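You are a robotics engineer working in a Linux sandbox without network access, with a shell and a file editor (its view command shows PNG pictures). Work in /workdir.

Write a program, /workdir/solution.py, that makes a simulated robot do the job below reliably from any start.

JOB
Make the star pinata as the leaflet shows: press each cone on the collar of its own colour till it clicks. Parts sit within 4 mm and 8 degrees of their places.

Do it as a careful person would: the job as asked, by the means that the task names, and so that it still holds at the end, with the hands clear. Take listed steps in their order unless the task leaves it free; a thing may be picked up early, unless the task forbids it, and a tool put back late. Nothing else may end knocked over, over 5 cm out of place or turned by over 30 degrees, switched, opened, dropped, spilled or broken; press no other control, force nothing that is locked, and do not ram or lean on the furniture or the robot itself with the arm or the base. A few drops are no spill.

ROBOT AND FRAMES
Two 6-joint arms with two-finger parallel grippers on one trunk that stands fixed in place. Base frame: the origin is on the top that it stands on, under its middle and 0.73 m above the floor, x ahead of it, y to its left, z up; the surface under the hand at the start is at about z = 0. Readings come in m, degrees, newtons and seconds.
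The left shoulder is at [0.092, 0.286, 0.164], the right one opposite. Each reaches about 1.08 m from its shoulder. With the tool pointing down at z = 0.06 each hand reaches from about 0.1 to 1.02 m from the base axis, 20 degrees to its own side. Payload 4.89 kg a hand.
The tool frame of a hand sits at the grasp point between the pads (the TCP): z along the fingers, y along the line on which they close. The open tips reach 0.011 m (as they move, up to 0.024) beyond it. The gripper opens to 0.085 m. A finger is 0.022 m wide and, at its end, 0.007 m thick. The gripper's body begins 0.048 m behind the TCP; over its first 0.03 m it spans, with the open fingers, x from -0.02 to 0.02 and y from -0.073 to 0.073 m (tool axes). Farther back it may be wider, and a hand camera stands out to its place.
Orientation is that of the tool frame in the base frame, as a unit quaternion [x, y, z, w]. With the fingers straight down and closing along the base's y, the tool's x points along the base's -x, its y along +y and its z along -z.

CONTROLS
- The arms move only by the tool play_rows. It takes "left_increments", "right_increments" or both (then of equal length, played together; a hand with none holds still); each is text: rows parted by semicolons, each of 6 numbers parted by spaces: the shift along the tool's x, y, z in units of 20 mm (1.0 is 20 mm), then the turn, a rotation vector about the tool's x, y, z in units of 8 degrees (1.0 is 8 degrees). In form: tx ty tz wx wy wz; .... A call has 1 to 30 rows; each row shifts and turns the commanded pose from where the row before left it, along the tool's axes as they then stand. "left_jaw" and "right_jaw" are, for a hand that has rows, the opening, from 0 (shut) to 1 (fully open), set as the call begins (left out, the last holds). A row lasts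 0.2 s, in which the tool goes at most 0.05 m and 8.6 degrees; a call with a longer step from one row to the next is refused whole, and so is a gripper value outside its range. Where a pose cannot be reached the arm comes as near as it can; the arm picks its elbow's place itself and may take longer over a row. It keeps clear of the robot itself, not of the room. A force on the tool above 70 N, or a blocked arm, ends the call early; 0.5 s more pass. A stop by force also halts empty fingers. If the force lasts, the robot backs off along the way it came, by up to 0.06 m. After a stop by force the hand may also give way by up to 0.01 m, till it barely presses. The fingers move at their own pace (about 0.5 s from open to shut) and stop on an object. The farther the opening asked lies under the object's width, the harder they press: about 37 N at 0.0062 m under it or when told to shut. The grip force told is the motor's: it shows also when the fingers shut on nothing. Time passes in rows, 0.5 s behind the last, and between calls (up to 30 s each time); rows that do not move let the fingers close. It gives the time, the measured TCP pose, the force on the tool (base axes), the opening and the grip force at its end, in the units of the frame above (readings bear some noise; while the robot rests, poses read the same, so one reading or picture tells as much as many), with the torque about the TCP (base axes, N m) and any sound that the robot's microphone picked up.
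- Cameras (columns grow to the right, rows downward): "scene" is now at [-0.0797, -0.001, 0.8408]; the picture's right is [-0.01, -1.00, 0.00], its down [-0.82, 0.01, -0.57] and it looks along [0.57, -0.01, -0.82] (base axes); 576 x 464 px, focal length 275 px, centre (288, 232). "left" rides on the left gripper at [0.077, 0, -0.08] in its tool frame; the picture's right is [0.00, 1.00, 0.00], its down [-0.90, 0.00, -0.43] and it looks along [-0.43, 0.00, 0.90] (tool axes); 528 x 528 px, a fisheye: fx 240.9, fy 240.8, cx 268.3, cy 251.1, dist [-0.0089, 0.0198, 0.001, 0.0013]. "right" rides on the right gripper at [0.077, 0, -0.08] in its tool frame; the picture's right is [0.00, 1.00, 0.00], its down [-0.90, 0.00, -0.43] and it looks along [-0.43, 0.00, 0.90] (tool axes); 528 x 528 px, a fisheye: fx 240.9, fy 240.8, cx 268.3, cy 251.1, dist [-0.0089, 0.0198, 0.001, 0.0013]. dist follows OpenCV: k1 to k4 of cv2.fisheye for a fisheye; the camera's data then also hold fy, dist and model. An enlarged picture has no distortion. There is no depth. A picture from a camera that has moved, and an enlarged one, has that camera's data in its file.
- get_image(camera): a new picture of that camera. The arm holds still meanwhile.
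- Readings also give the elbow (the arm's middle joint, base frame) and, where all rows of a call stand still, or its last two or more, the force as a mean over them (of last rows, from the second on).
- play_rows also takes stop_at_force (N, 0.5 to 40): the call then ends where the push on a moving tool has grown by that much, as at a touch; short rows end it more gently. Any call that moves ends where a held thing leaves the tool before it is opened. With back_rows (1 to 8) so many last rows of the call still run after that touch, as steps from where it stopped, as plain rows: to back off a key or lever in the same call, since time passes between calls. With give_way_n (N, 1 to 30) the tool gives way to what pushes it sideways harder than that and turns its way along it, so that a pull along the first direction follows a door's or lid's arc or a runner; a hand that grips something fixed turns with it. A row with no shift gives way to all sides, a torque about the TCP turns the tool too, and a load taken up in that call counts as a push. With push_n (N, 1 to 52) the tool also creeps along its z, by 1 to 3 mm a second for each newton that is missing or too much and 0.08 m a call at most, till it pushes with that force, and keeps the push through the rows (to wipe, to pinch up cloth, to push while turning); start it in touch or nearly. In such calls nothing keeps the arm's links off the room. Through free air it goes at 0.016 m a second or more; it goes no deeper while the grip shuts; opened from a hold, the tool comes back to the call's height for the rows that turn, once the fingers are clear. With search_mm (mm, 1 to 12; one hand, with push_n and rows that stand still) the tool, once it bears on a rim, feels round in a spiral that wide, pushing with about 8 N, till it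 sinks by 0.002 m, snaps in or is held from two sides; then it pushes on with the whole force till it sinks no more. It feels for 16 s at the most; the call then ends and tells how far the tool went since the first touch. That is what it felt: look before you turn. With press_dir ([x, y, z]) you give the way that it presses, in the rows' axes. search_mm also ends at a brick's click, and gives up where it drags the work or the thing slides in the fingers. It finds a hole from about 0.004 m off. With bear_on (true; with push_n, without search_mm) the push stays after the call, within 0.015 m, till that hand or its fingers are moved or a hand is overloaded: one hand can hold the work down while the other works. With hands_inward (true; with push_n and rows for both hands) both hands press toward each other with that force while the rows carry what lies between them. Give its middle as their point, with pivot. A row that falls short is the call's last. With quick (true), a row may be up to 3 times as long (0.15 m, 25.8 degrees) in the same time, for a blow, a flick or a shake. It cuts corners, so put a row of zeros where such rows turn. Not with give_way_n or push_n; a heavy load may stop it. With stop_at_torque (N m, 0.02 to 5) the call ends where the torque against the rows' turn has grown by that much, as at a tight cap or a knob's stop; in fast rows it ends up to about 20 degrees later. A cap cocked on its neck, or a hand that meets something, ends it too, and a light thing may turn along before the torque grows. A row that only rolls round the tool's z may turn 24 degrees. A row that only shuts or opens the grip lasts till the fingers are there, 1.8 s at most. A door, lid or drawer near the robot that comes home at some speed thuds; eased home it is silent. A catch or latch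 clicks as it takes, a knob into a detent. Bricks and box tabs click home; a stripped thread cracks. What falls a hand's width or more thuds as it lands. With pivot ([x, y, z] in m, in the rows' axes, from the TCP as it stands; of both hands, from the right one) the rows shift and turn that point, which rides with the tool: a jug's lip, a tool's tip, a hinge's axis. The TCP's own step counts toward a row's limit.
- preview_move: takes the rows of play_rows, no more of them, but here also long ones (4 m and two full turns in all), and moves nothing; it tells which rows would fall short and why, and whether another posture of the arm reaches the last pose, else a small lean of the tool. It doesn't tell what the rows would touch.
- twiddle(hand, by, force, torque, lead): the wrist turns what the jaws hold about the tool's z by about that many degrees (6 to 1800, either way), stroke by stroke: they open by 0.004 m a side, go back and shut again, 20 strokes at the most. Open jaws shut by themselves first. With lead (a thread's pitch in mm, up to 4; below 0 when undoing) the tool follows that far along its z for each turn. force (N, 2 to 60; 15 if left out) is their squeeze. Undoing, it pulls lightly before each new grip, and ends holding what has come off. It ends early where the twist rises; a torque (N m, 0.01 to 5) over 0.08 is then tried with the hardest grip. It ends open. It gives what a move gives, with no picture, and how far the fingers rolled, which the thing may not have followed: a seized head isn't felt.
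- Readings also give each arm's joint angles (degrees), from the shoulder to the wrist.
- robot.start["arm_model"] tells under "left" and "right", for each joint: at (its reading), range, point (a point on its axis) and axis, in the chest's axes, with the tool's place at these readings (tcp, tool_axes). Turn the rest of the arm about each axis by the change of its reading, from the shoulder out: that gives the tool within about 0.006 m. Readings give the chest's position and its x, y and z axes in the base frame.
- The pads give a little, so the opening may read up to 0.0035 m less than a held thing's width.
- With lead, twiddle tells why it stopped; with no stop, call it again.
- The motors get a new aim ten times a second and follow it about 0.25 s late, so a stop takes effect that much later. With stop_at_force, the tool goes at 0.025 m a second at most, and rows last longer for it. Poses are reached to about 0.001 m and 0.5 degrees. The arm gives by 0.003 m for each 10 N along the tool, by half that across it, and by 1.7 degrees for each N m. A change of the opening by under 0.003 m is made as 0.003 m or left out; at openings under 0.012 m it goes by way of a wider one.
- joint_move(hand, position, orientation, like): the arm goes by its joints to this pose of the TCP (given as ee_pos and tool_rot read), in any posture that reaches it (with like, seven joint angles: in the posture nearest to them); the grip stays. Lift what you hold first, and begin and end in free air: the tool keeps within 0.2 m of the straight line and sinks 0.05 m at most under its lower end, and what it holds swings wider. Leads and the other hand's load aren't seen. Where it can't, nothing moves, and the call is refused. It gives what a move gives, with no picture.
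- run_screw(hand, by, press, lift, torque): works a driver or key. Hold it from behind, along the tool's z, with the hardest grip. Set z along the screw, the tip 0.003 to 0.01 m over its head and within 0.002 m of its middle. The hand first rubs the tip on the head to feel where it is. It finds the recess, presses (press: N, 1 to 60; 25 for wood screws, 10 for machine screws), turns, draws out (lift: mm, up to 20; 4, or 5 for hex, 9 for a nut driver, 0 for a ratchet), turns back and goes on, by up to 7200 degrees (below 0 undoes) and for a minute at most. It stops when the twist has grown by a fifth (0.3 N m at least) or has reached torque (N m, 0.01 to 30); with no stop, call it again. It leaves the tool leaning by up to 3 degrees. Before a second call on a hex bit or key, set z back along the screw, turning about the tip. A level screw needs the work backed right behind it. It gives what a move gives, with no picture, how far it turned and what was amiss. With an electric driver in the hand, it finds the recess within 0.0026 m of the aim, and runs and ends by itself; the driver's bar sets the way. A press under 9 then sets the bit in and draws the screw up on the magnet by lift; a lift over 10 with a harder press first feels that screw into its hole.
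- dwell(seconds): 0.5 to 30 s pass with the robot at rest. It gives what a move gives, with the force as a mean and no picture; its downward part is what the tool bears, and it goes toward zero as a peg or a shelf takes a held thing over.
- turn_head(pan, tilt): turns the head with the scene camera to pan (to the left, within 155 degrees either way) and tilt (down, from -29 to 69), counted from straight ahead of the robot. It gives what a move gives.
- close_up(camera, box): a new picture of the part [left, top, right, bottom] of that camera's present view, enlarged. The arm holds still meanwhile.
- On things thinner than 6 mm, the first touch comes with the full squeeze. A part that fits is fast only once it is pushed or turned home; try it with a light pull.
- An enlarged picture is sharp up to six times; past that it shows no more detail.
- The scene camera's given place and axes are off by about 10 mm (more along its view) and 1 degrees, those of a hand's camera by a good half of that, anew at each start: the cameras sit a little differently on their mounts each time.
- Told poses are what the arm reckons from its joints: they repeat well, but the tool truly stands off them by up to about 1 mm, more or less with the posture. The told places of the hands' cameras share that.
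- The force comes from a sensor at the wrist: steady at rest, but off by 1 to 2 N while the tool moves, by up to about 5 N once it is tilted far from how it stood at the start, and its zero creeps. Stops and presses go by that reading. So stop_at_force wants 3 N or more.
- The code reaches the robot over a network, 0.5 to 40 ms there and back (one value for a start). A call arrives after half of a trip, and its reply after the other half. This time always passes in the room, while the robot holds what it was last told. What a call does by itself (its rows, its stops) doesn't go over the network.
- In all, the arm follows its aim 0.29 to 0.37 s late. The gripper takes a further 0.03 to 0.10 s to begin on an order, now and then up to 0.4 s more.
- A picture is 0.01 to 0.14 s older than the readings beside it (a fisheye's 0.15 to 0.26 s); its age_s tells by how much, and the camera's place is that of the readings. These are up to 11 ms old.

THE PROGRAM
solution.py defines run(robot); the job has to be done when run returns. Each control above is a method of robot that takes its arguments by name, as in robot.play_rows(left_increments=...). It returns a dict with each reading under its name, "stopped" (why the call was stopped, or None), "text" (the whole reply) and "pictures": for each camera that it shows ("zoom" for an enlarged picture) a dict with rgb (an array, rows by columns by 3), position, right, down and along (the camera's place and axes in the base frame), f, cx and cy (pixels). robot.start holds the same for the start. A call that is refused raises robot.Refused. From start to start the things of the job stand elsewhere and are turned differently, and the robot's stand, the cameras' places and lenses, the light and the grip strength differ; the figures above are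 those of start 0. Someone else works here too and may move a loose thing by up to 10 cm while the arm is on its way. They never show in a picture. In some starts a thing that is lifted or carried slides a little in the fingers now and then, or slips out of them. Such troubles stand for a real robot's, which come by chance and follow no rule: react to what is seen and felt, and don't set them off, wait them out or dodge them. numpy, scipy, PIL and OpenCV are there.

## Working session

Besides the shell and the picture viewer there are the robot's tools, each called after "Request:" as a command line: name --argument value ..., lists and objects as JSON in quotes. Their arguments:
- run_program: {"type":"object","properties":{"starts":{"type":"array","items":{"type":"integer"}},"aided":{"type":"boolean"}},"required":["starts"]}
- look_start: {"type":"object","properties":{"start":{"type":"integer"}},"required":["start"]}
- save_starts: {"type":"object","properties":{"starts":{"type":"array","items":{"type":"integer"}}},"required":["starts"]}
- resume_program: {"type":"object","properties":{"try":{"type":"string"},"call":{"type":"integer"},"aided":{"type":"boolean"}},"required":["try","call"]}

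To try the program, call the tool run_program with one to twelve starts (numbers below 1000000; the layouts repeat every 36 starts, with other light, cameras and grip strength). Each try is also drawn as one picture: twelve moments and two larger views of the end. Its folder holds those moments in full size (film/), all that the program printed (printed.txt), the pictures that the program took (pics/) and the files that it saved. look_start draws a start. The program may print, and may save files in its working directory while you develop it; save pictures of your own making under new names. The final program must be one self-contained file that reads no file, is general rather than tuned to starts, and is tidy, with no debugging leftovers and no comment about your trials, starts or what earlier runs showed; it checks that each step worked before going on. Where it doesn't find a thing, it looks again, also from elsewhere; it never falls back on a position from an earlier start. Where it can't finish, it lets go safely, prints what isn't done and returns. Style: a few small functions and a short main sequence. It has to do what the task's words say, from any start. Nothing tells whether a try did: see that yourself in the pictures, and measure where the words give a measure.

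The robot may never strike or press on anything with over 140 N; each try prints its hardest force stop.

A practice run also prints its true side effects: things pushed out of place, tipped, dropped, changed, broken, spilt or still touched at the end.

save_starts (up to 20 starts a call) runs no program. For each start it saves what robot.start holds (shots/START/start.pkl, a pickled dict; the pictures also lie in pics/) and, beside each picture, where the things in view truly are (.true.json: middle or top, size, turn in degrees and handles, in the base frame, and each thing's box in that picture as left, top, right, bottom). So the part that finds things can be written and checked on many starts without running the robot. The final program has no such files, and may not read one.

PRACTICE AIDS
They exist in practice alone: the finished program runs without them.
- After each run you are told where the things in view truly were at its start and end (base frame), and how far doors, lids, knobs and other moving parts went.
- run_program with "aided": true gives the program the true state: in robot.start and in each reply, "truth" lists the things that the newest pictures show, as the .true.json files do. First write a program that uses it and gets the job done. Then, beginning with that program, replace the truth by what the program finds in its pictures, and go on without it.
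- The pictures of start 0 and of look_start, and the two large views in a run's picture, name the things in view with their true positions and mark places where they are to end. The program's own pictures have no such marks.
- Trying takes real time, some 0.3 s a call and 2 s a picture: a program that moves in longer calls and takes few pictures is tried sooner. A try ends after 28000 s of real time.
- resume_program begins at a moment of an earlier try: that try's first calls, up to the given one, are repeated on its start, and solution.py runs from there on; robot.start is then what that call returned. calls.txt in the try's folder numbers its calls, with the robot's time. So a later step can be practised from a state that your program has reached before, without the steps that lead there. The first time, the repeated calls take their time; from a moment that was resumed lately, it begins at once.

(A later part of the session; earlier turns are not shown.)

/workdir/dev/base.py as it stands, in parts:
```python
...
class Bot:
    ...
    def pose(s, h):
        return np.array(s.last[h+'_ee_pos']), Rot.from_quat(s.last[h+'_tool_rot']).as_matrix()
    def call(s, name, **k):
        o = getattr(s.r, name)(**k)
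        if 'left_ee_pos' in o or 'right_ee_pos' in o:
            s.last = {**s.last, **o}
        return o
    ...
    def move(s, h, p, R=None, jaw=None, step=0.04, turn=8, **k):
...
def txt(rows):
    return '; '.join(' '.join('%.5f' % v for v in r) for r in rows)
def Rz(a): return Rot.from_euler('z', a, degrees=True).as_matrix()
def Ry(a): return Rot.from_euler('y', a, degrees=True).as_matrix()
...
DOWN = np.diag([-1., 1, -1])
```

View /workdir/runs/004_start0/pics/002_right.png

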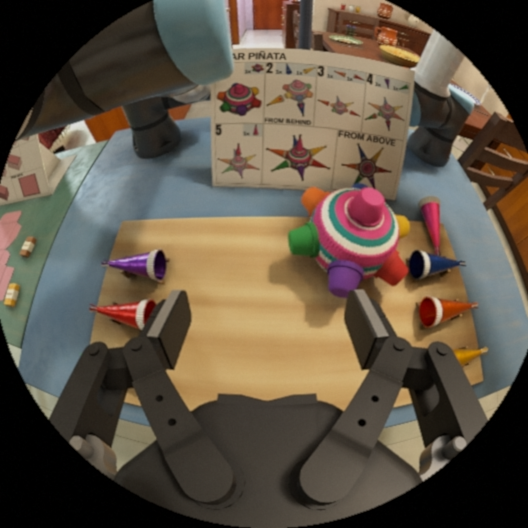

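View /workdir/runs/004_start0/pics/004_zoom.png

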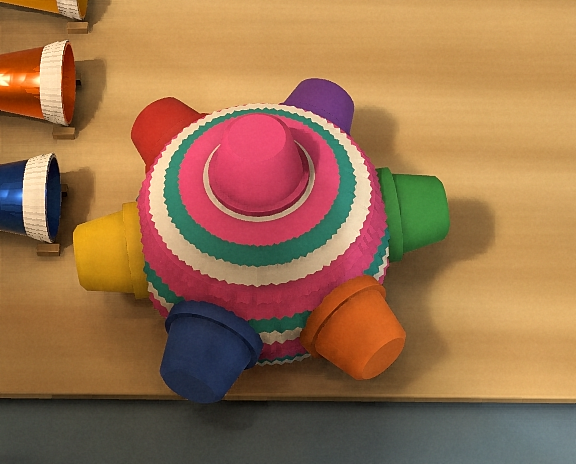

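View /workdir/runs/004_start0/pics/006_zoom.png

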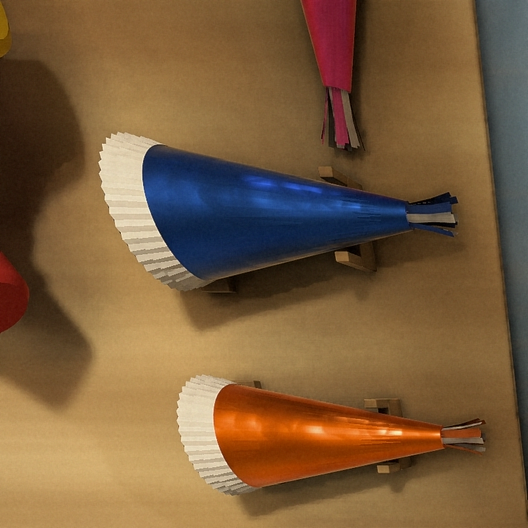

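View /workdir/runs/004_start0/film.png

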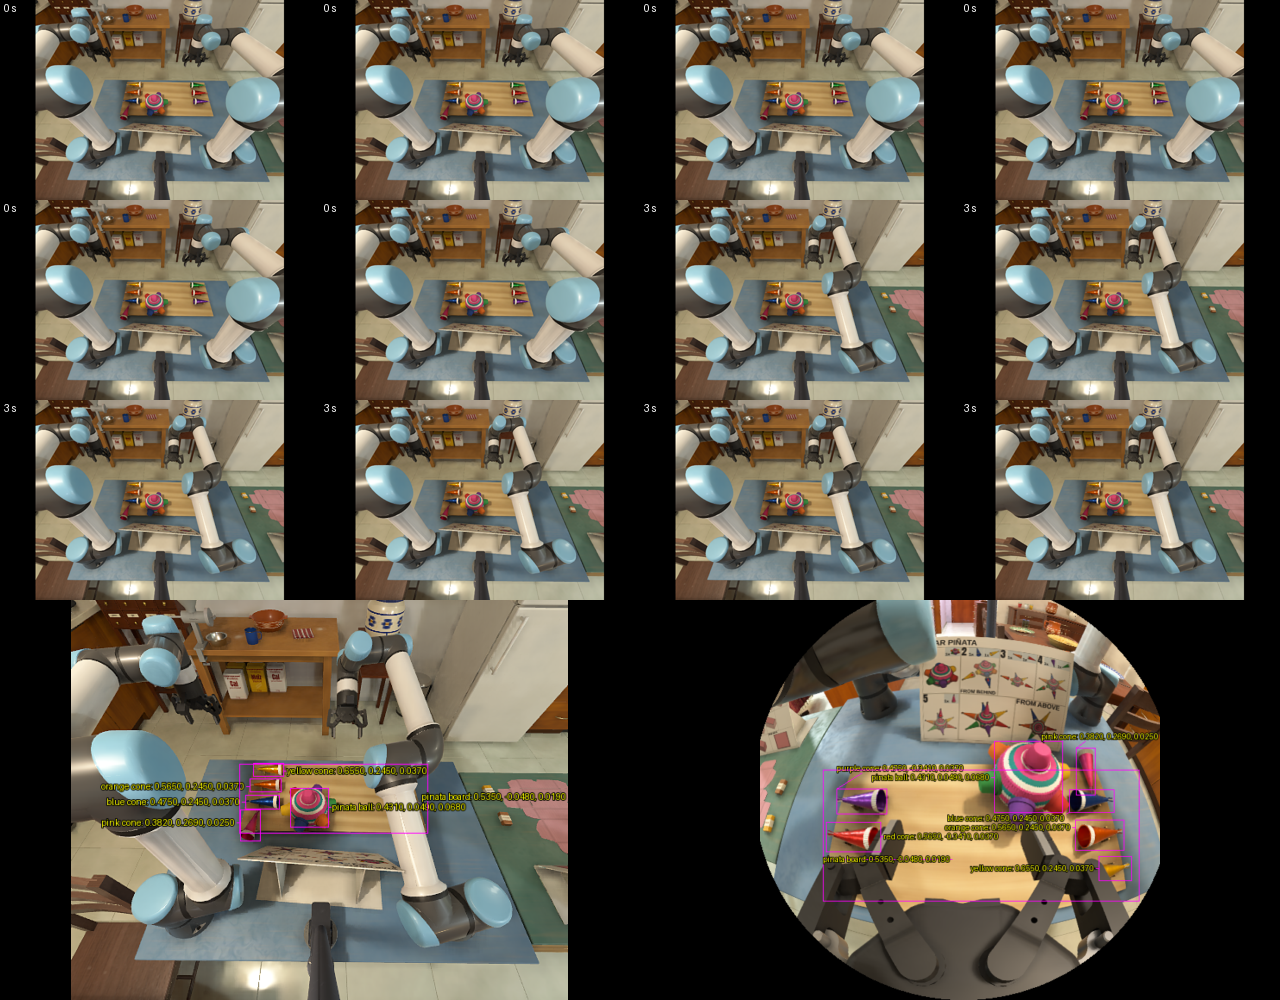

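```bash
cd /workdir; cat > dev/e1.py <<'EOF'
def run(robot):
    b = Bot(robot)
    o=b.move('right', [0.50,-0.15,0.27], Ry(50)@DOWN)
    print(o['text'])
    o=robot.get_image(camera='right')
    pic=o['pictures']['right']
    def px(P):
        d=np.array(P)-pic['position']; c=np.array([d@pic['right'],d@pic['down'],d@pic['along']])
        r=np.hypot(c[0],c[1]); th=np.arctan2(r,c[2]); return np.array([pic['cx'],pic['cy']])+pic['f']*th*c[:2]/r
    c=px([0.23,0.0,0.13])
    def zoom(c,h):
        robot.close_up(camera='right', box=[int(max(0,c[0]-h)),int(max(0,c[1]-h)),int(c[0]+h),int(c[1]+h)])
    zoom(c,130)
    for z in [0.19,0.07]:
        for y in [-0.14,-0.04,0.06,0.15]:
            zoom(px([0.23,y,z]),45)
EOF
cat dev/base.py dev/e1.py > solution.py
```

```text
(no output)
```

Request:
run_program --starts '[26]' --aided true

```text
start 26: the program ran to its end; ended at 2 s after 11 calls; force stops 0; side effects: none; picture: runs/005_start26/film.png
truly, at the start (base frame, m): pinata ball middle [0.585, 0.008, 0.068], turned -22.0 degrees; red cone middle [0.565, -0.241, 0.037], turned 90.0 degrees; yellow cone middle [0.655, 0.345, 0.037], turned 90.0 degrees; blue cone middle [0.475, 0.345, 0.037], turned 90.0 degrees; orange cone middle [0.565, 0.345, 0.037], turned 90.0 degrees; green cone middle [0.655, -0.241, 0.037], turned 90.0 degrees; purple cone middle [0.475, -0.241, 0.037], turned 90.0 degrees; pink cone middle [0.444, 0.113, 0.027], turned -41.0 degrees; pinata board middle [0.535, 0.052, 0.019], turned 90.0 degrees; pinata leaflet middle [0.2, -0.002, 0.133], turned 92.0 degrees
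truly, at the end (base frame, m): pinata ball middle [0.585, 0.008, 0.068], turned -22.0 degrees; red cone middle [0.565, -0.241, 0.037], turned 90.0 degrees; yellow cone middle [0.655, 0.345, 0.037], turned 90.0 degrees; blue cone middle [0.475, 0.345, 0.037], turned 90.0 degrees; orange cone middle [0.565, 0.345, 0.037], turned 90.0 degrees; green cone middle [0.655, -0.241, 0.037], turned 90.0 degrees; purple cone middle [0.475, -0.241, 0.037], turned 90.0 degrees; pink cone middle [0.444, 0.113, 0.027], turned -41.0 degrees; pinata board middle [0.535, 0.052, 0.019], turned 90.0 degrees; pinata leaflet middle [0.2, -0.002, 0.133], turned 92.0 degrees
t: 2.0
left_ee_pos: [0.4911, 0.2721, 0.3097]
left_tool_rot: [0.0, 1.0, 0.0, 0.001]
left_force: [0.0, 0.1, 0.2]
left_moment: [0.0, 0.0, 0.0]
left_gripper_width: 0.0851
left_gripper_force: 0.1
left_joint angles: [1.9, -7.5, 0.0, 102.4, 95.0, 90.0, 1.9]
left_elbow: [0.005, 0.4151, 0.5849]
right_ee_pos: [0.4996, -0.1501, 0.2697]
right_tool_rot: [-0.001, 0.905, -0.001, -0.425]
right_force: [1.8, 0.0, 0.4]
right_moment: [-0.04, 0.12, -0.03]
right_gripper_width: 0.0851
right_gripper_force: 0.0
right_joint angles: [12.0, 30.1, 0.0, 64.5, 44.9, 80.9, 7.7]
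right_elbow: [0.267, -0.369, 0.5319]
right joints allow a turn about the tool's z of: [160.0, -180.0]
chest position: [-0.0, -0.0, 0.1641]
chest axes: [[1.0, 0.0, 0.0], [0.0, 1.0, 0.0], [0.0, 0.0, 1.0]]
head pan, tilt: [8.6, 52.6]
```

```bash
cd /workdir; cat > dev/mont.py <<'EOF'
import sys
from PIL import Image, ImageDraw
out, cols, size = sys.argv[1], int(sys.argv[2]), int(sys.argv[3])
fs = sys.argv[4:]
rows = (len(fs)+cols-1)//cols
W = Image.new('RGB', (cols*size, rows*size))
for i,f in enumerate(fs):
    m = Image.open(f).convert('RGB'); s = size/max(m.size)
    m = m.resize((int(m.size[0]*s), int(m.size[1]*s)), Image.LANCZOS)
    ImageDraw.Draw(m).text((3,3), f.split('/')[-1], fill=(255,255,0))
    W.paste(m, (size*(i%cols), size*(i//cols)))
W.save(out)
EOF
python3 dev/mont.py m.png 3 528 runs/005_start26/pics/0*zoom.png
```

```text
(no output)
```

View /workdir/m.png

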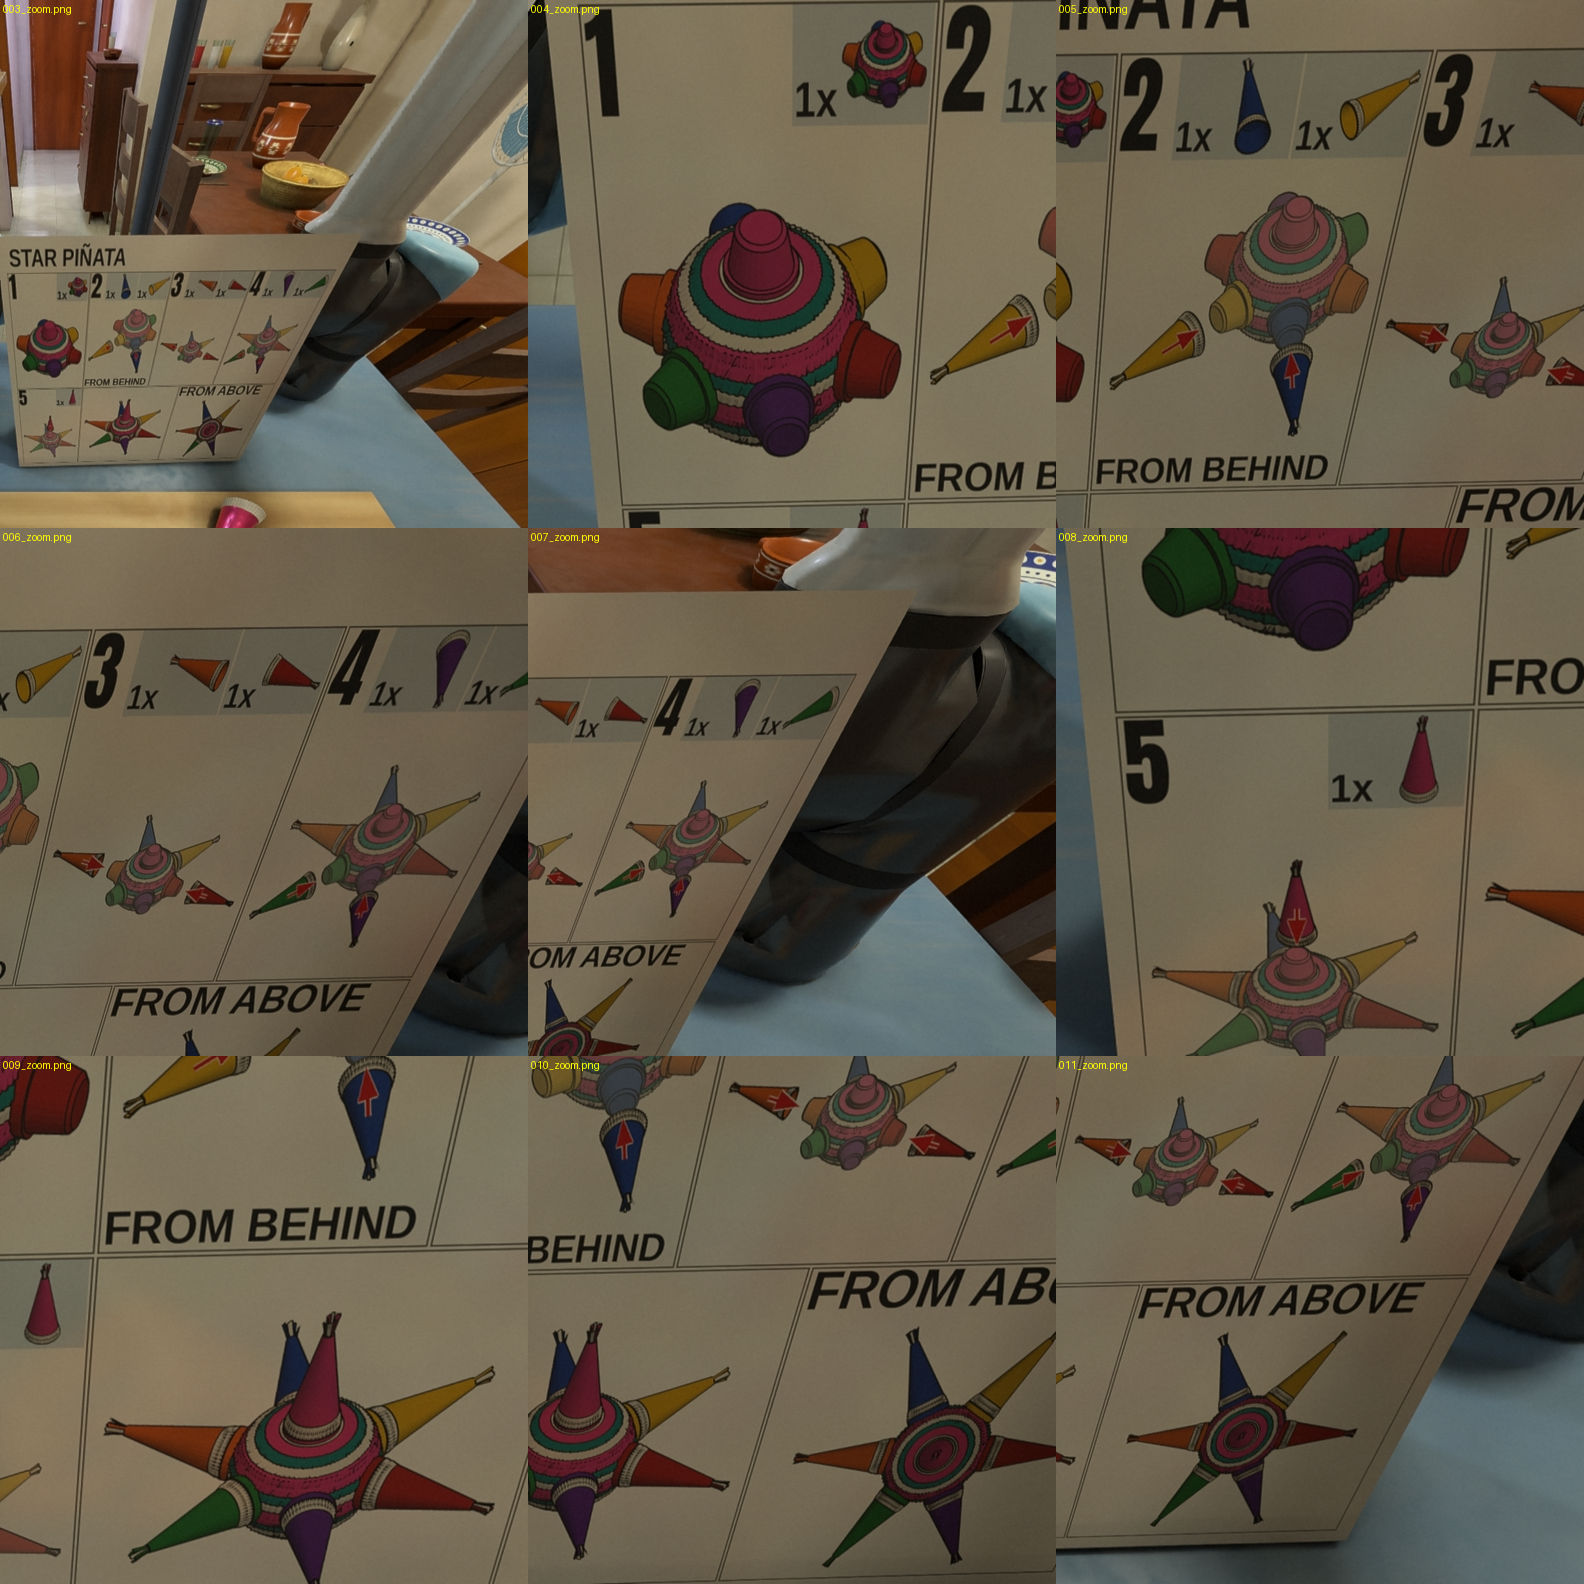

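```bash
cd /workdir; cat >> dev/base.py <<'EOF'
def tool(psi, lean=0): return Rz(psi)@Ry(lean)@np.diag([1.,-1,-1])
def U(a): return np.array([np.cos(np.radians(a)), np.sin(np.radians(a)), 0])
CAM=np.array([0.077,0,-0.08])
def project(pic,P):
    d=np.atleast_2d(P)-pic['position']; c=d@np.array([pic['right'],pic['down'],pic['along']]).T
    if pic.get('model')=='fisheye':
        r=np.hypot(c[:,0],c[:,1]); th=np.arctan2(r,c[:,2]); k=pic['dist']
        td=th*(1+k[0]*th**2+k[1]*th**4+k[2]*th**6+k[3]*th**8)
        return np.array([pic['cx'],pic['cy']])+(td/np.maximum(r,1e-9))[:,None]*c[:,:2]*[pic['f'],pic['fy']]
    return np.array([pic['cx'],pic['cy']])+pic['f']*c[:,:2]/c[:,2:]
def zoom(b,h,P,rad):
    pic=dict(b.r.start['pictures'][h])
    if h!='scene':
        p,R=b.pose(h); p0=np.array(b.r.start[h+'_ee_pos']); R0=Rot.from_quat(b.r.start[h+'_tool_rot']).as_matrix()
        T=R@R0.T; pic['position']=p+T@(pic['position']-p0)
        for k in ['right','down','along']: pic[k]=T@pic[k]
    c=project(pic,P)[0]; hh=pic['f']*rad/np.linalg.norm(np.array(P)-pic['position'])
    H,W=pic['rgb'].shape[:2]
    return b.r.close_up(camera=h,box=[int(max(0,c[0]-hh)),int(max(0,c[1]-hh)),int(min(W,c[0]+hh)),int(min(H,c[1]+hh))])['pictures']['zoom']
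def truth(b):
    T={}
    for t in b.r.start.get('truth',[]): T[t['name']]=t
    return T
def brief(o,h,tag=''):
    print(tag,o['t'],h,o[h+'_ee_pos'],o[h+'_tool_rot'],'F',o[h+'_force'],'M',o[h+'_moment'],'w',o[h+'_gripper_width'],o[h+'_gripper_force'],o['stopped'],{k:v for k,v in o.items() if not any(k.startswith(x) for x in ['left_','right_','chest','head','t','pictures','stopped']) and 'allow' not in k})
EOF
cat > dev/e2.py <<'EOF'
def run(robot):
    b = Bot(robot); T=truth(b)
    ball=np.array(T['pinata ball']['centre']); ball[2]=0.0535
    blue=np.array(T['blue cone']['centre'])
    def cam_at(h,c,R):
        o=b.move(h,np.array(c)-R@CAM,R); brief(o,h)
    # ball from above, several rolls
    for psi in [180,270,90]:
        cam_at('right',ball+[0,0,0.28],tool(psi,-25.5)); zoom(b,'right',ball,0.085)
    # ball from the side
    for psi in [-82+360]:
        cam_at('right',ball+U(psi)*0.2+[0,0,0.2],tool(psi,10)); zoom(b,'right',ball,0.085)
    yaw=T['pinata ball']['yaw']
    psi=yaw-90+360
    cam_at('right',ball+U(psi)*0.25+[0,0,0.2],tool(psi,35))
    cam_at('right',ball+U(psi)*0.25+[0,0,0.06],tool(psi,35)); zoom(b,'right',ball,0.085)
    zoom(b,'left',b.pose('right')[0],0.2)
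    zoom(b,'scene',b.pose('right')[0],0.2)
    cam_at('right',ball+U(psi)*0.25+[0,0,0.3],tool(psi,0))
    for psi in [180,90]:
        cam_at('left',blue+[0,0,0.22],tool(psi,-25.5)); zoom(b,'left',blue,0.075)
    cam_at('left',blue+[-0.17,0,0.2],tool(180,35))
    cam_at('left',blue+[-0.17,0,0.07],tool(180,35)); zoom(b,'left',blue,0.075)
    zoom(b,'right',b.pose('left')[0]+[0,0,0.05],0.15)
    robot.get_image(camera='scene')
EOF
cat dev/base.py dev/e2.py > solution.py
```

```text
(no output)
```

Request:
run_program --starts '[26]' --aided true

```text
start 26: the program ran to its end; ended at 25 s after 23 calls; force stops 0; side effects: none; picture: runs/006_start26/film.png
truly, at the start (base frame, m): pinata ball middle [0.585, 0.008, 0.068], turned -22.0 degrees; red cone middle [0.565, -0.241, 0.037], turned 90.0 degrees; yellow cone middle [0.655, 0.345, 0.037], turned 90.0 degrees; blue cone middle [0.475, 0.345, 0.037], turned 90.0 degrees; orange cone middle [0.565, 0.345, 0.037], turned 90.0 degrees; green cone middle [0.655, -0.241, 0.037], turned 90.0 degrees; purple cone middle [0.475, -0.241, 0.037], turned 90.0 degrees; pink cone middle [0.444, 0.113, 0.027], turned -41.0 degrees; pinata board middle [0.535, 0.052, 0.019], turned 90.0 degrees; pinata leaflet middle [0.2, -0.002, 0.133], turned 92.0 degrees
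truly, at the end (base frame, m): pinata ball middle [0.585, 0.008, 0.068], turned -22.0 degrees; red cone middle [0.565, -0.241, 0.037], turned 90.0 degrees; yellow cone middle [0.655, 0.345, 0.037], turned 90.0 degrees; blue cone middle [0.475, 0.345, 0.037], turned 90.0 degrees; orange cone middle [0.565, 0.345, 0.037], turned 90.0 degrees; green cone middle [0.655, -0.241, 0.037], turned 90.0 degrees; purple cone middle [0.475, -0.241, 0.037], turned 90.0 degrees; pink cone middle [0.444, 0.113, 0.027], turned -41.0 degrees; pinata board middle [0.535, 0.052, 0.019], turned 90.0 degrees; pinata leaflet middle [0.2, -0.002, 0.133], turned 92.0 degrees
 2.1 right [0.6203, 0.0086, 0.2278] [-0.002, 0.975, -0.001, -0.221] F [1.3, -0.1, 0.5] M [0.01, 0.13, -0.02] w 0.0851 0.0 None {}
 5.1 right [0.585, 0.0423, 0.2284] [-0.689, 0.691, -0.154, -0.156] F [-1.0, -0.3, -0.5] M [-0.04, -0.12, 0.06] w 0.0851 0.1 None {}
 10.4 right [0.5844, -0.0269, 0.2278] [0.689, 0.691, 0.156, -0.152] F [1.2, 1.0, 0.9] M [-0.15, 0.16, 0.08] w 0.0851 0.1 None {}
 12.8 right [0.592, -0.0567, 0.2129] [0.965, 0.192, 0.087, -0.156] F [1.4, 0.4, 0.6] M [-0.05, 0.19, 0.07] w 0.0851 0.1 None {'right hand out of reach, approached as far as the arm can': 'row 9 (row 9: joint 6 at its end (1 is at the shoulder); short by 0.001 m and 4.0 degrees)'}
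 13.7 right [0.5912, -0.0578, 0.213] [0.966, 0.187, 0.084, -0.155] F [0.9, 0.9, 0.5] M [-0.11, 0.11, 0.04] w 0.0851 0.0 None {'right hand out of reach, approached as far as the arm can': 'row 1 (row 1: joint 6 at its end (1 is at the shoulder); short by 0.005 m and 8.0 degrees)'}
 14.5 right [0.5913, -0.0587, 0.2128] [0.966, 0.187, 0.084, -0.155] F [1.5, 0.9, 0.1] M [-0.1, 0.2, 0.05] w 0.0851 0.1 None {'right hand out of reach, approached as far as the arm can': 'row 1 (row 1: joint 6 at its end (1 is at the shoulder); short by 0.008 m and 8.0 degrees)'}
 15.4 right [0.5916, -0.0598, 0.2128] [0.966, 0.186, 0.084, -0.16] F [0.7, 0.9, 0.2] M [-0.08, 0.1, 0.02] w 0.0851 0.1 None {'right hand out of reach, approached as far as the arm can': 'row 1 (row 1: joint 6 at its end (1 is at the shoulder); short by 0.007 m and 8.0 degrees)'}
 17.1 left [0.5099, 0.3451, 0.1516] [-0.001, 0.975, 0.001, -0.222] F [0.3, 0.2, -0.2] M [-0.01, 0.11, 0.02] w 0.0851 0.1 None {}
 20.1 left [0.4751, 0.3099, 0.1514] [0.691, 0.689, 0.155, -0.154] F [-0.7, 0.4, -0.2] M [0.0, -0.09, -0.04] w 0.0851 0.0 None {}
 23.6 left [0.4132, 0.3443, 0.2162] [0.001, 0.954, 0.0, 0.301] F [-1.0, 0.1, 0.0] M [-0.05, -0.2, -0.03] w 0.0851 0.1 None {}
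 24.8 left [0.4143, 0.3453, 0.1368] [-0.003, 0.953, 0.002, 0.301] F [-1.4, 0.1, 0.4] M [-0.05, -0.22, 0.0] w 0.0851 0.0 None {'left hand out of reach, approached as far as the arm can': "row 3 (row 3: the arm would meet the robot's body; short by 0.019 m and 0.0 degrees)"}
```

```bash
cd /workdir; python3 dev/mont.py m.png 4 480 runs/006_start26/pics/0*zoom.png runs/006_start26/pics/02*scene.png
```

```text
(no output)
```

View /workdir/m.png

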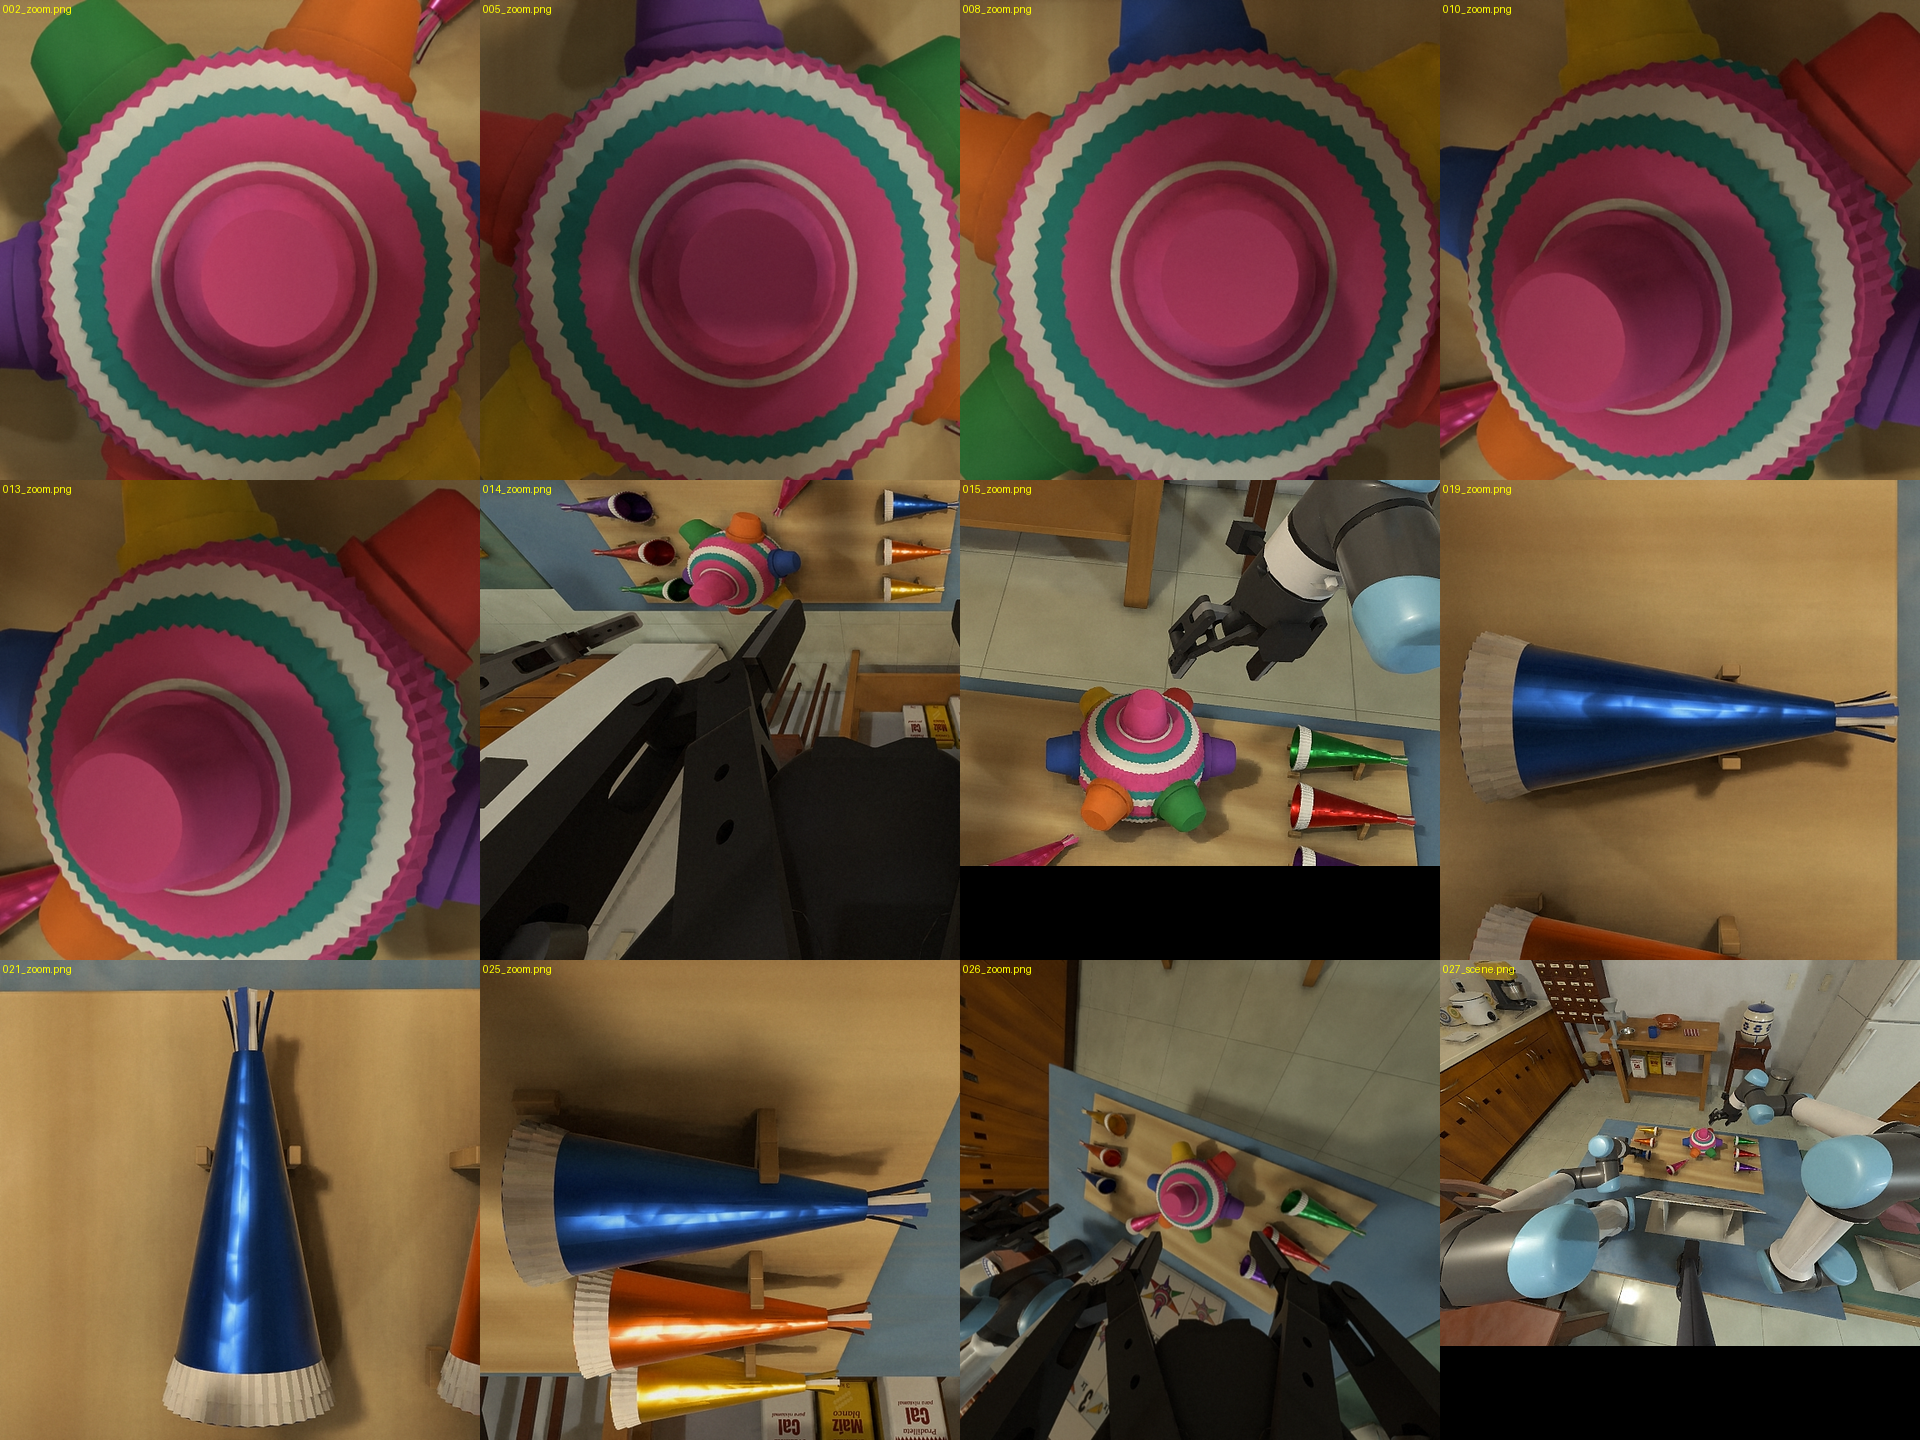

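```bash
cd /workdir; cat >> dev/base.py <<'EOF'
def angles(b,h):
    p,R=b.pose(h)
    y=R[:,1]; psi=np.degrees(np.arctan2(y[0],-y[1]))
    base=np.array([0.06,0.42 if h=='left' else -0.42]); th=np.degrees(np.arctan2(*(p[:2]-base)[::-1]))
    psi=(psi-th)%360+th
    x=Rz(-psi)@R[:,0]
    return psi,np.degrees(np.arctan2(-x[2],x[0]))
def go(b,h,p,psi=None,lean=None,jaw=None,step=0.04,**k):
    p=np.array(p,float); p0,R0=b.pose(h); a0,l0=angles(b,h)
    psi=a0 if psi is None else psi; lean=l0 if lean is None else lean
    n=int(max(1,np.ceil(np.linalg.norm(p-p0)/step),np.ceil(np.hypot(psi-a0,lean-l0)/7.5)))
    rows=[]; pp,RR=p0,R0
    for i in range(1,n+1):
        t=i/n; pi=p0+(p-p0)*t; Ri=tool(a0+(psi-a0)*t,l0+(lean-l0)*t)
        rows.append(np.r_[RR.T@(pi-pp)/0.02, np.degrees(Rot.from_matrix(RR.T@Ri).as_rotvec())/8]); pp,RR=pi,Ri
    for i in range(0,n,30):
        a={h+'_increments':txt(rows[i:i+30])}
        if jaw is not None: a[h+'_jaw']=jaw
        o=b.call('play_rows',**a,**k)
        if o['stopped']: break
    return o
EOF
cat > dev/e2.py <<'EOF'
import pickle
def run(robot):
    b = Bot(robot); T=truth(b); log=[]
    ball=np.array(T['pinata ball']['centre'])
    yaw=T['pinata ball']['yaw']
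    cone=np.array(T['purple cone']['centre'])
    def cam_at(h,c,psi,lean):
        o=go(b,h,np.array(c)-tool(psi,lean)@CAM,psi,lean); brief(o,h)
    def shot(P,r): 
        log.append((b.pose('right'),zoom(b,'right',P,r)))
    for psi in [100,180,270]:
        cam_at('right',ball+[0,0,0.34],psi,-25.5); shot(ball,0.13)
    for psi in [yaw+300,yaw+270,yaw+240]:
        cam_at('right',ball+U(psi)*0.22+[0,0,0.24],psi,10); shot(ball,0.13)
    psi=yaw+270
    cam_at('right',ball+U(psi)*0.28+[0,0,0.2],psi,45)
    cam_at('right',ball+U(psi)*0.28+[0,0,0.07],psi,45); shot(ball+[0,0,0.02],0.13)
    zoom(b,'left',b.pose('right')[0]+tool(psi,45)@[0.02,0,-0.07],0.13)
    zoom(b,'scene',b.pose('right')[0]+tool(psi,45)@[0.02,0,-0.07],0.13)
    cam_at('right',ball+U(psi)*0.28+[0,0,0.3],psi,0)
    for psi in [270,180]:
        cam_at('right',cone+[0,0,0.24],psi,-25.5); shot(cone,0.085)
    cam_at('right',cone+[0,0.15,0.3],90,10); shot(cone,0.085)
    cam_at('right',cone+[0,0.15,0.16],90,10); shot(cone,0.085)
    pickle.dump(log,open('geo.pkl','wb'))
EOF
cat dev/base.py dev/e2.py > solution.py
```

```text
(no output)
```

Request:
run_program --starts '[26]' --aided true

```text
start 26: the program ran to its end; ended at 29 s after 26 calls; force stops 0; side effects: none; picture: runs/007_start26/film.png
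truly, at the start (base frame, m): pinata ball middle [0.585, 0.008, 0.068], turned -22.0 degrees; red cone middle [0.565, -0.241, 0.037], turned 90.0 degrees; yellow cone middle [0.655, 0.345, 0.037], turned 90.0 degrees; blue cone middle [0.475, 0.345, 0.037], turned 90.0 degrees; orange cone middle [0.565, 0.345, 0.037], turned 90.0 degrees; green cone middle [0.655, -0.241, 0.037], turned 90.0 degrees; purple cone middle [0.475, -0.241, 0.037], turned 90.0 degrees; pink cone middle [0.444, 0.113, 0.027], turned -41.0 degrees; pinata board middle [0.535, 0.052, 0.019], turned 90.0 degrees; pinata leaflet middle [0.2, -0.002, 0.133], turned 92.0 degrees
truly, at the end (base frame, m): pinata ball middle [0.585, 0.008, 0.068], turned -22.0 degrees; red cone middle [0.565, -0.241, 0.037], turned 90.0 degrees; yellow cone middle [0.655, 0.345, 0.037], turned 90.0 degrees; blue cone middle [0.475, 0.345, 0.037], turned 90.0 degrees; orange cone middle [0.565, 0.345, 0.037], turned 90.0 degrees; green cone middle [0.655, -0.241, 0.037], turned 90.0 degrees; purple cone middle [0.475, -0.241, 0.037], turned 90.0 degrees; pink cone middle [0.44, 0.108, 0.026], turned -108.0 degrees; pinata board middle [0.535, 0.052, 0.019], turned 90.0 degrees; pinata leaflet middle [0.193, 0.021, 0.133], turned 92.0 degrees
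 3.1 right [0.5911, -0.027, 0.3027] [0.629, 0.746, 0.14, -0.169] F [1.4, 0.5, 0.6] M [-0.08, 0.17, 0.09] w 0.0851 0.0 None {}
 6.0 right [0.6194, 0.0086, 0.3021] [-0.003, 0.976, 0.0, -0.22] F [1.0, -0.5, 0.0] M [0.04, 0.12, -0.05] w 0.0851 0.1 None {}
 9.1 right [0.5859, 0.0423, 0.3033] [-0.688, 0.691, -0.156, -0.158] F [-0.8, -1.0, -0.6] M [0.05, -0.09, 0.05] w 0.0851 0.1 None {'hardest press of base, trunk or arm so far': '68 N'}
 10.8 right [0.6034, -0.1205, 0.2418] [0.752, -0.653, -0.066, -0.06] F [1.2, 0.5, 0.4] M [-0.07, 0.19, 0.03] w 0.0851 0.1 None {'hardest press of base, trunk or arm so far': '68 N'}
 12.6 right [0.5364, -0.1129, 0.2426] [-0.558, 0.825, 0.05, 0.071] F [1.1, 0.1, 0.2] M [-0.01, 0.14, 0.02] w 0.0851 0.0 None {'hardest press of base, trunk or arm so far': '68 N'}
 14.2 right [0.4824, -0.0722, 0.2422] [-0.323, 0.942, 0.025, 0.084] F [0.2, -0.2, 0.3] M [0.04, 0.02, 0.02] w 0.0851 0.0 None {'hardest press of base, trunk or arm so far': '68 N'}
 16.3 right [0.5214, -0.1488, 0.2654] [-0.516, 0.766, 0.214, 0.317] F [1.5, 1.3, 0.4] M [-0.1, 0.13, 0.09] w 0.0851 0.0 None {'hardest press of base, trunk or arm so far': '68 N'}
 17.7 right [0.5223, -0.1486, 0.1357] [-0.516, 0.766, 0.214, 0.317] F [1.2, 1.6, 0.7] M [-0.16, 0.12, 0.05] w 0.0851 0.1 None {'hardest press of base, trunk or arm so far': '68 N'}
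 19.8 right [0.5085, -0.1806, 0.2882] [-0.559, 0.829, 0.001, 0.0] F [-0.1, 0.3, 0.3] M [-0.05, -0.02, 0.0] w 0.0851 0.0 None {'hardest press of base, trunk or arm so far': '68 N'}
 21.4 right [0.4755, -0.2061, 0.1721] [0.69, -0.69, 0.154, 0.157] F [-0.9, -0.3, 0.0] M [-0.01, -0.1, 0.04] w 0.0851 0.1 None {'hardest press of base, trunk or arm so far': '68 N'}
 24.4 right [0.5101, -0.2408, 0.1711] [-0.002, 0.976, -0.001, -0.216] F [0.9, 0.2, 0.4] M [-0.05, 0.11, -0.01] w 0.0851 0.1 None {'hardest press of base, trunk or arm so far': '68 N'}
 27.7 right [0.4757, -0.1803, 0.2719] [0.703, 0.705, -0.064, 0.062] F [-0.2, -0.6, 0.3] M [0.08, -0.01, -0.01] w 0.0851 0.0 None {'hardest press of base, trunk or arm so far': '68 N'}
 29.2 right [0.475, -0.1808, 0.1315] [0.704, 0.705, -0.059, 0.061] F [-0.8, 0.3, 0.4] M [-0.05, -0.1, 0.02] w 0.0851 0.1 None {'hardest press of base, trunk or arm so far': '68 N'}
```

View /workdir/runs/007_start26/film.png

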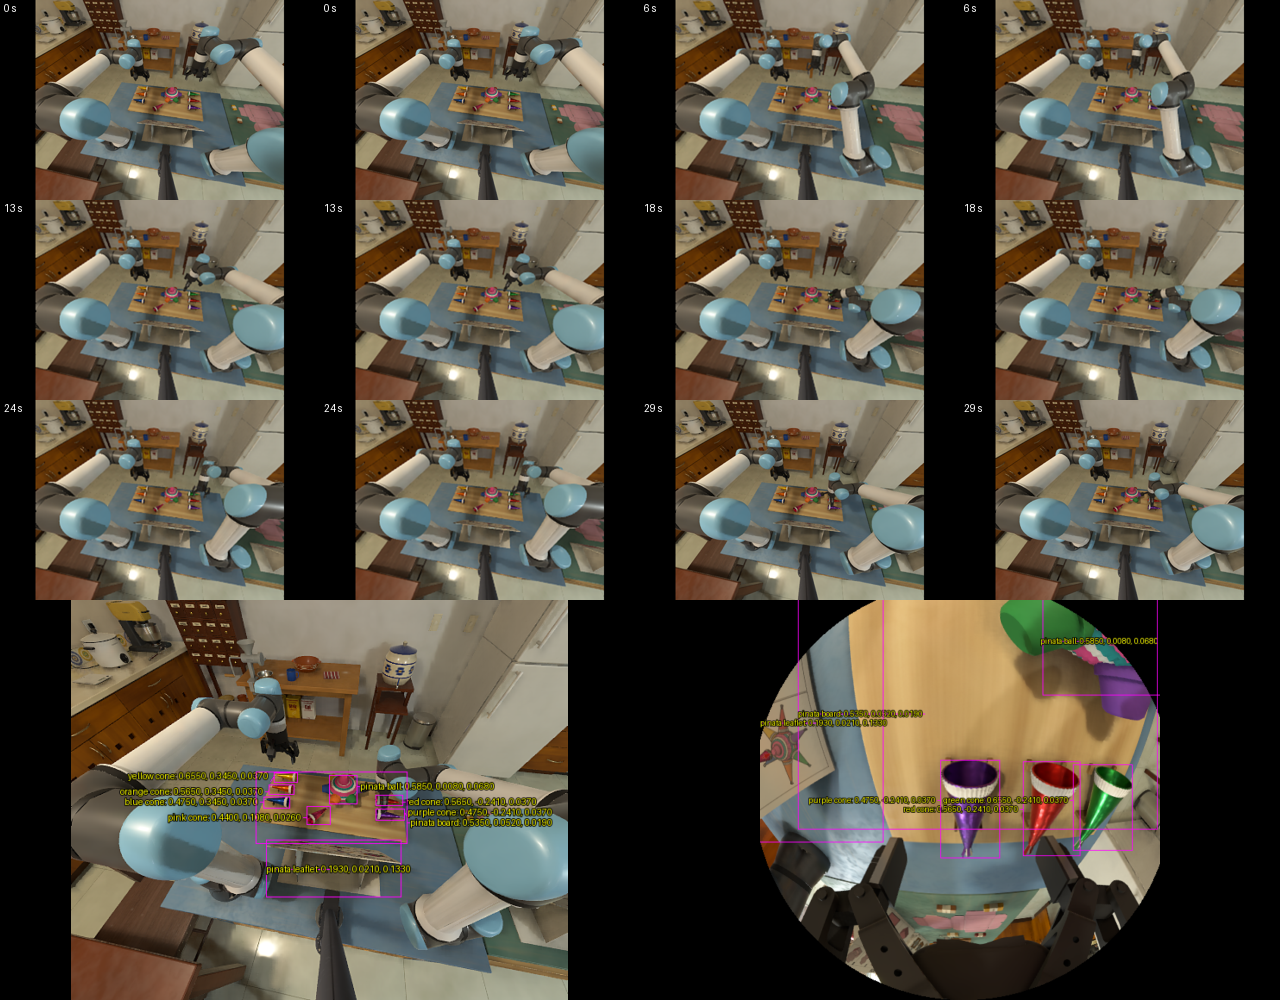

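```bash
cd /workdir; ls runs/007_start26; python3 dev/mont.py m.png 4 480 runs/007_start26/pics/0*zoom.png
```

```text
calls.txt
film
film.png
geo.pkl
pics
printed.txt
solution.py
```

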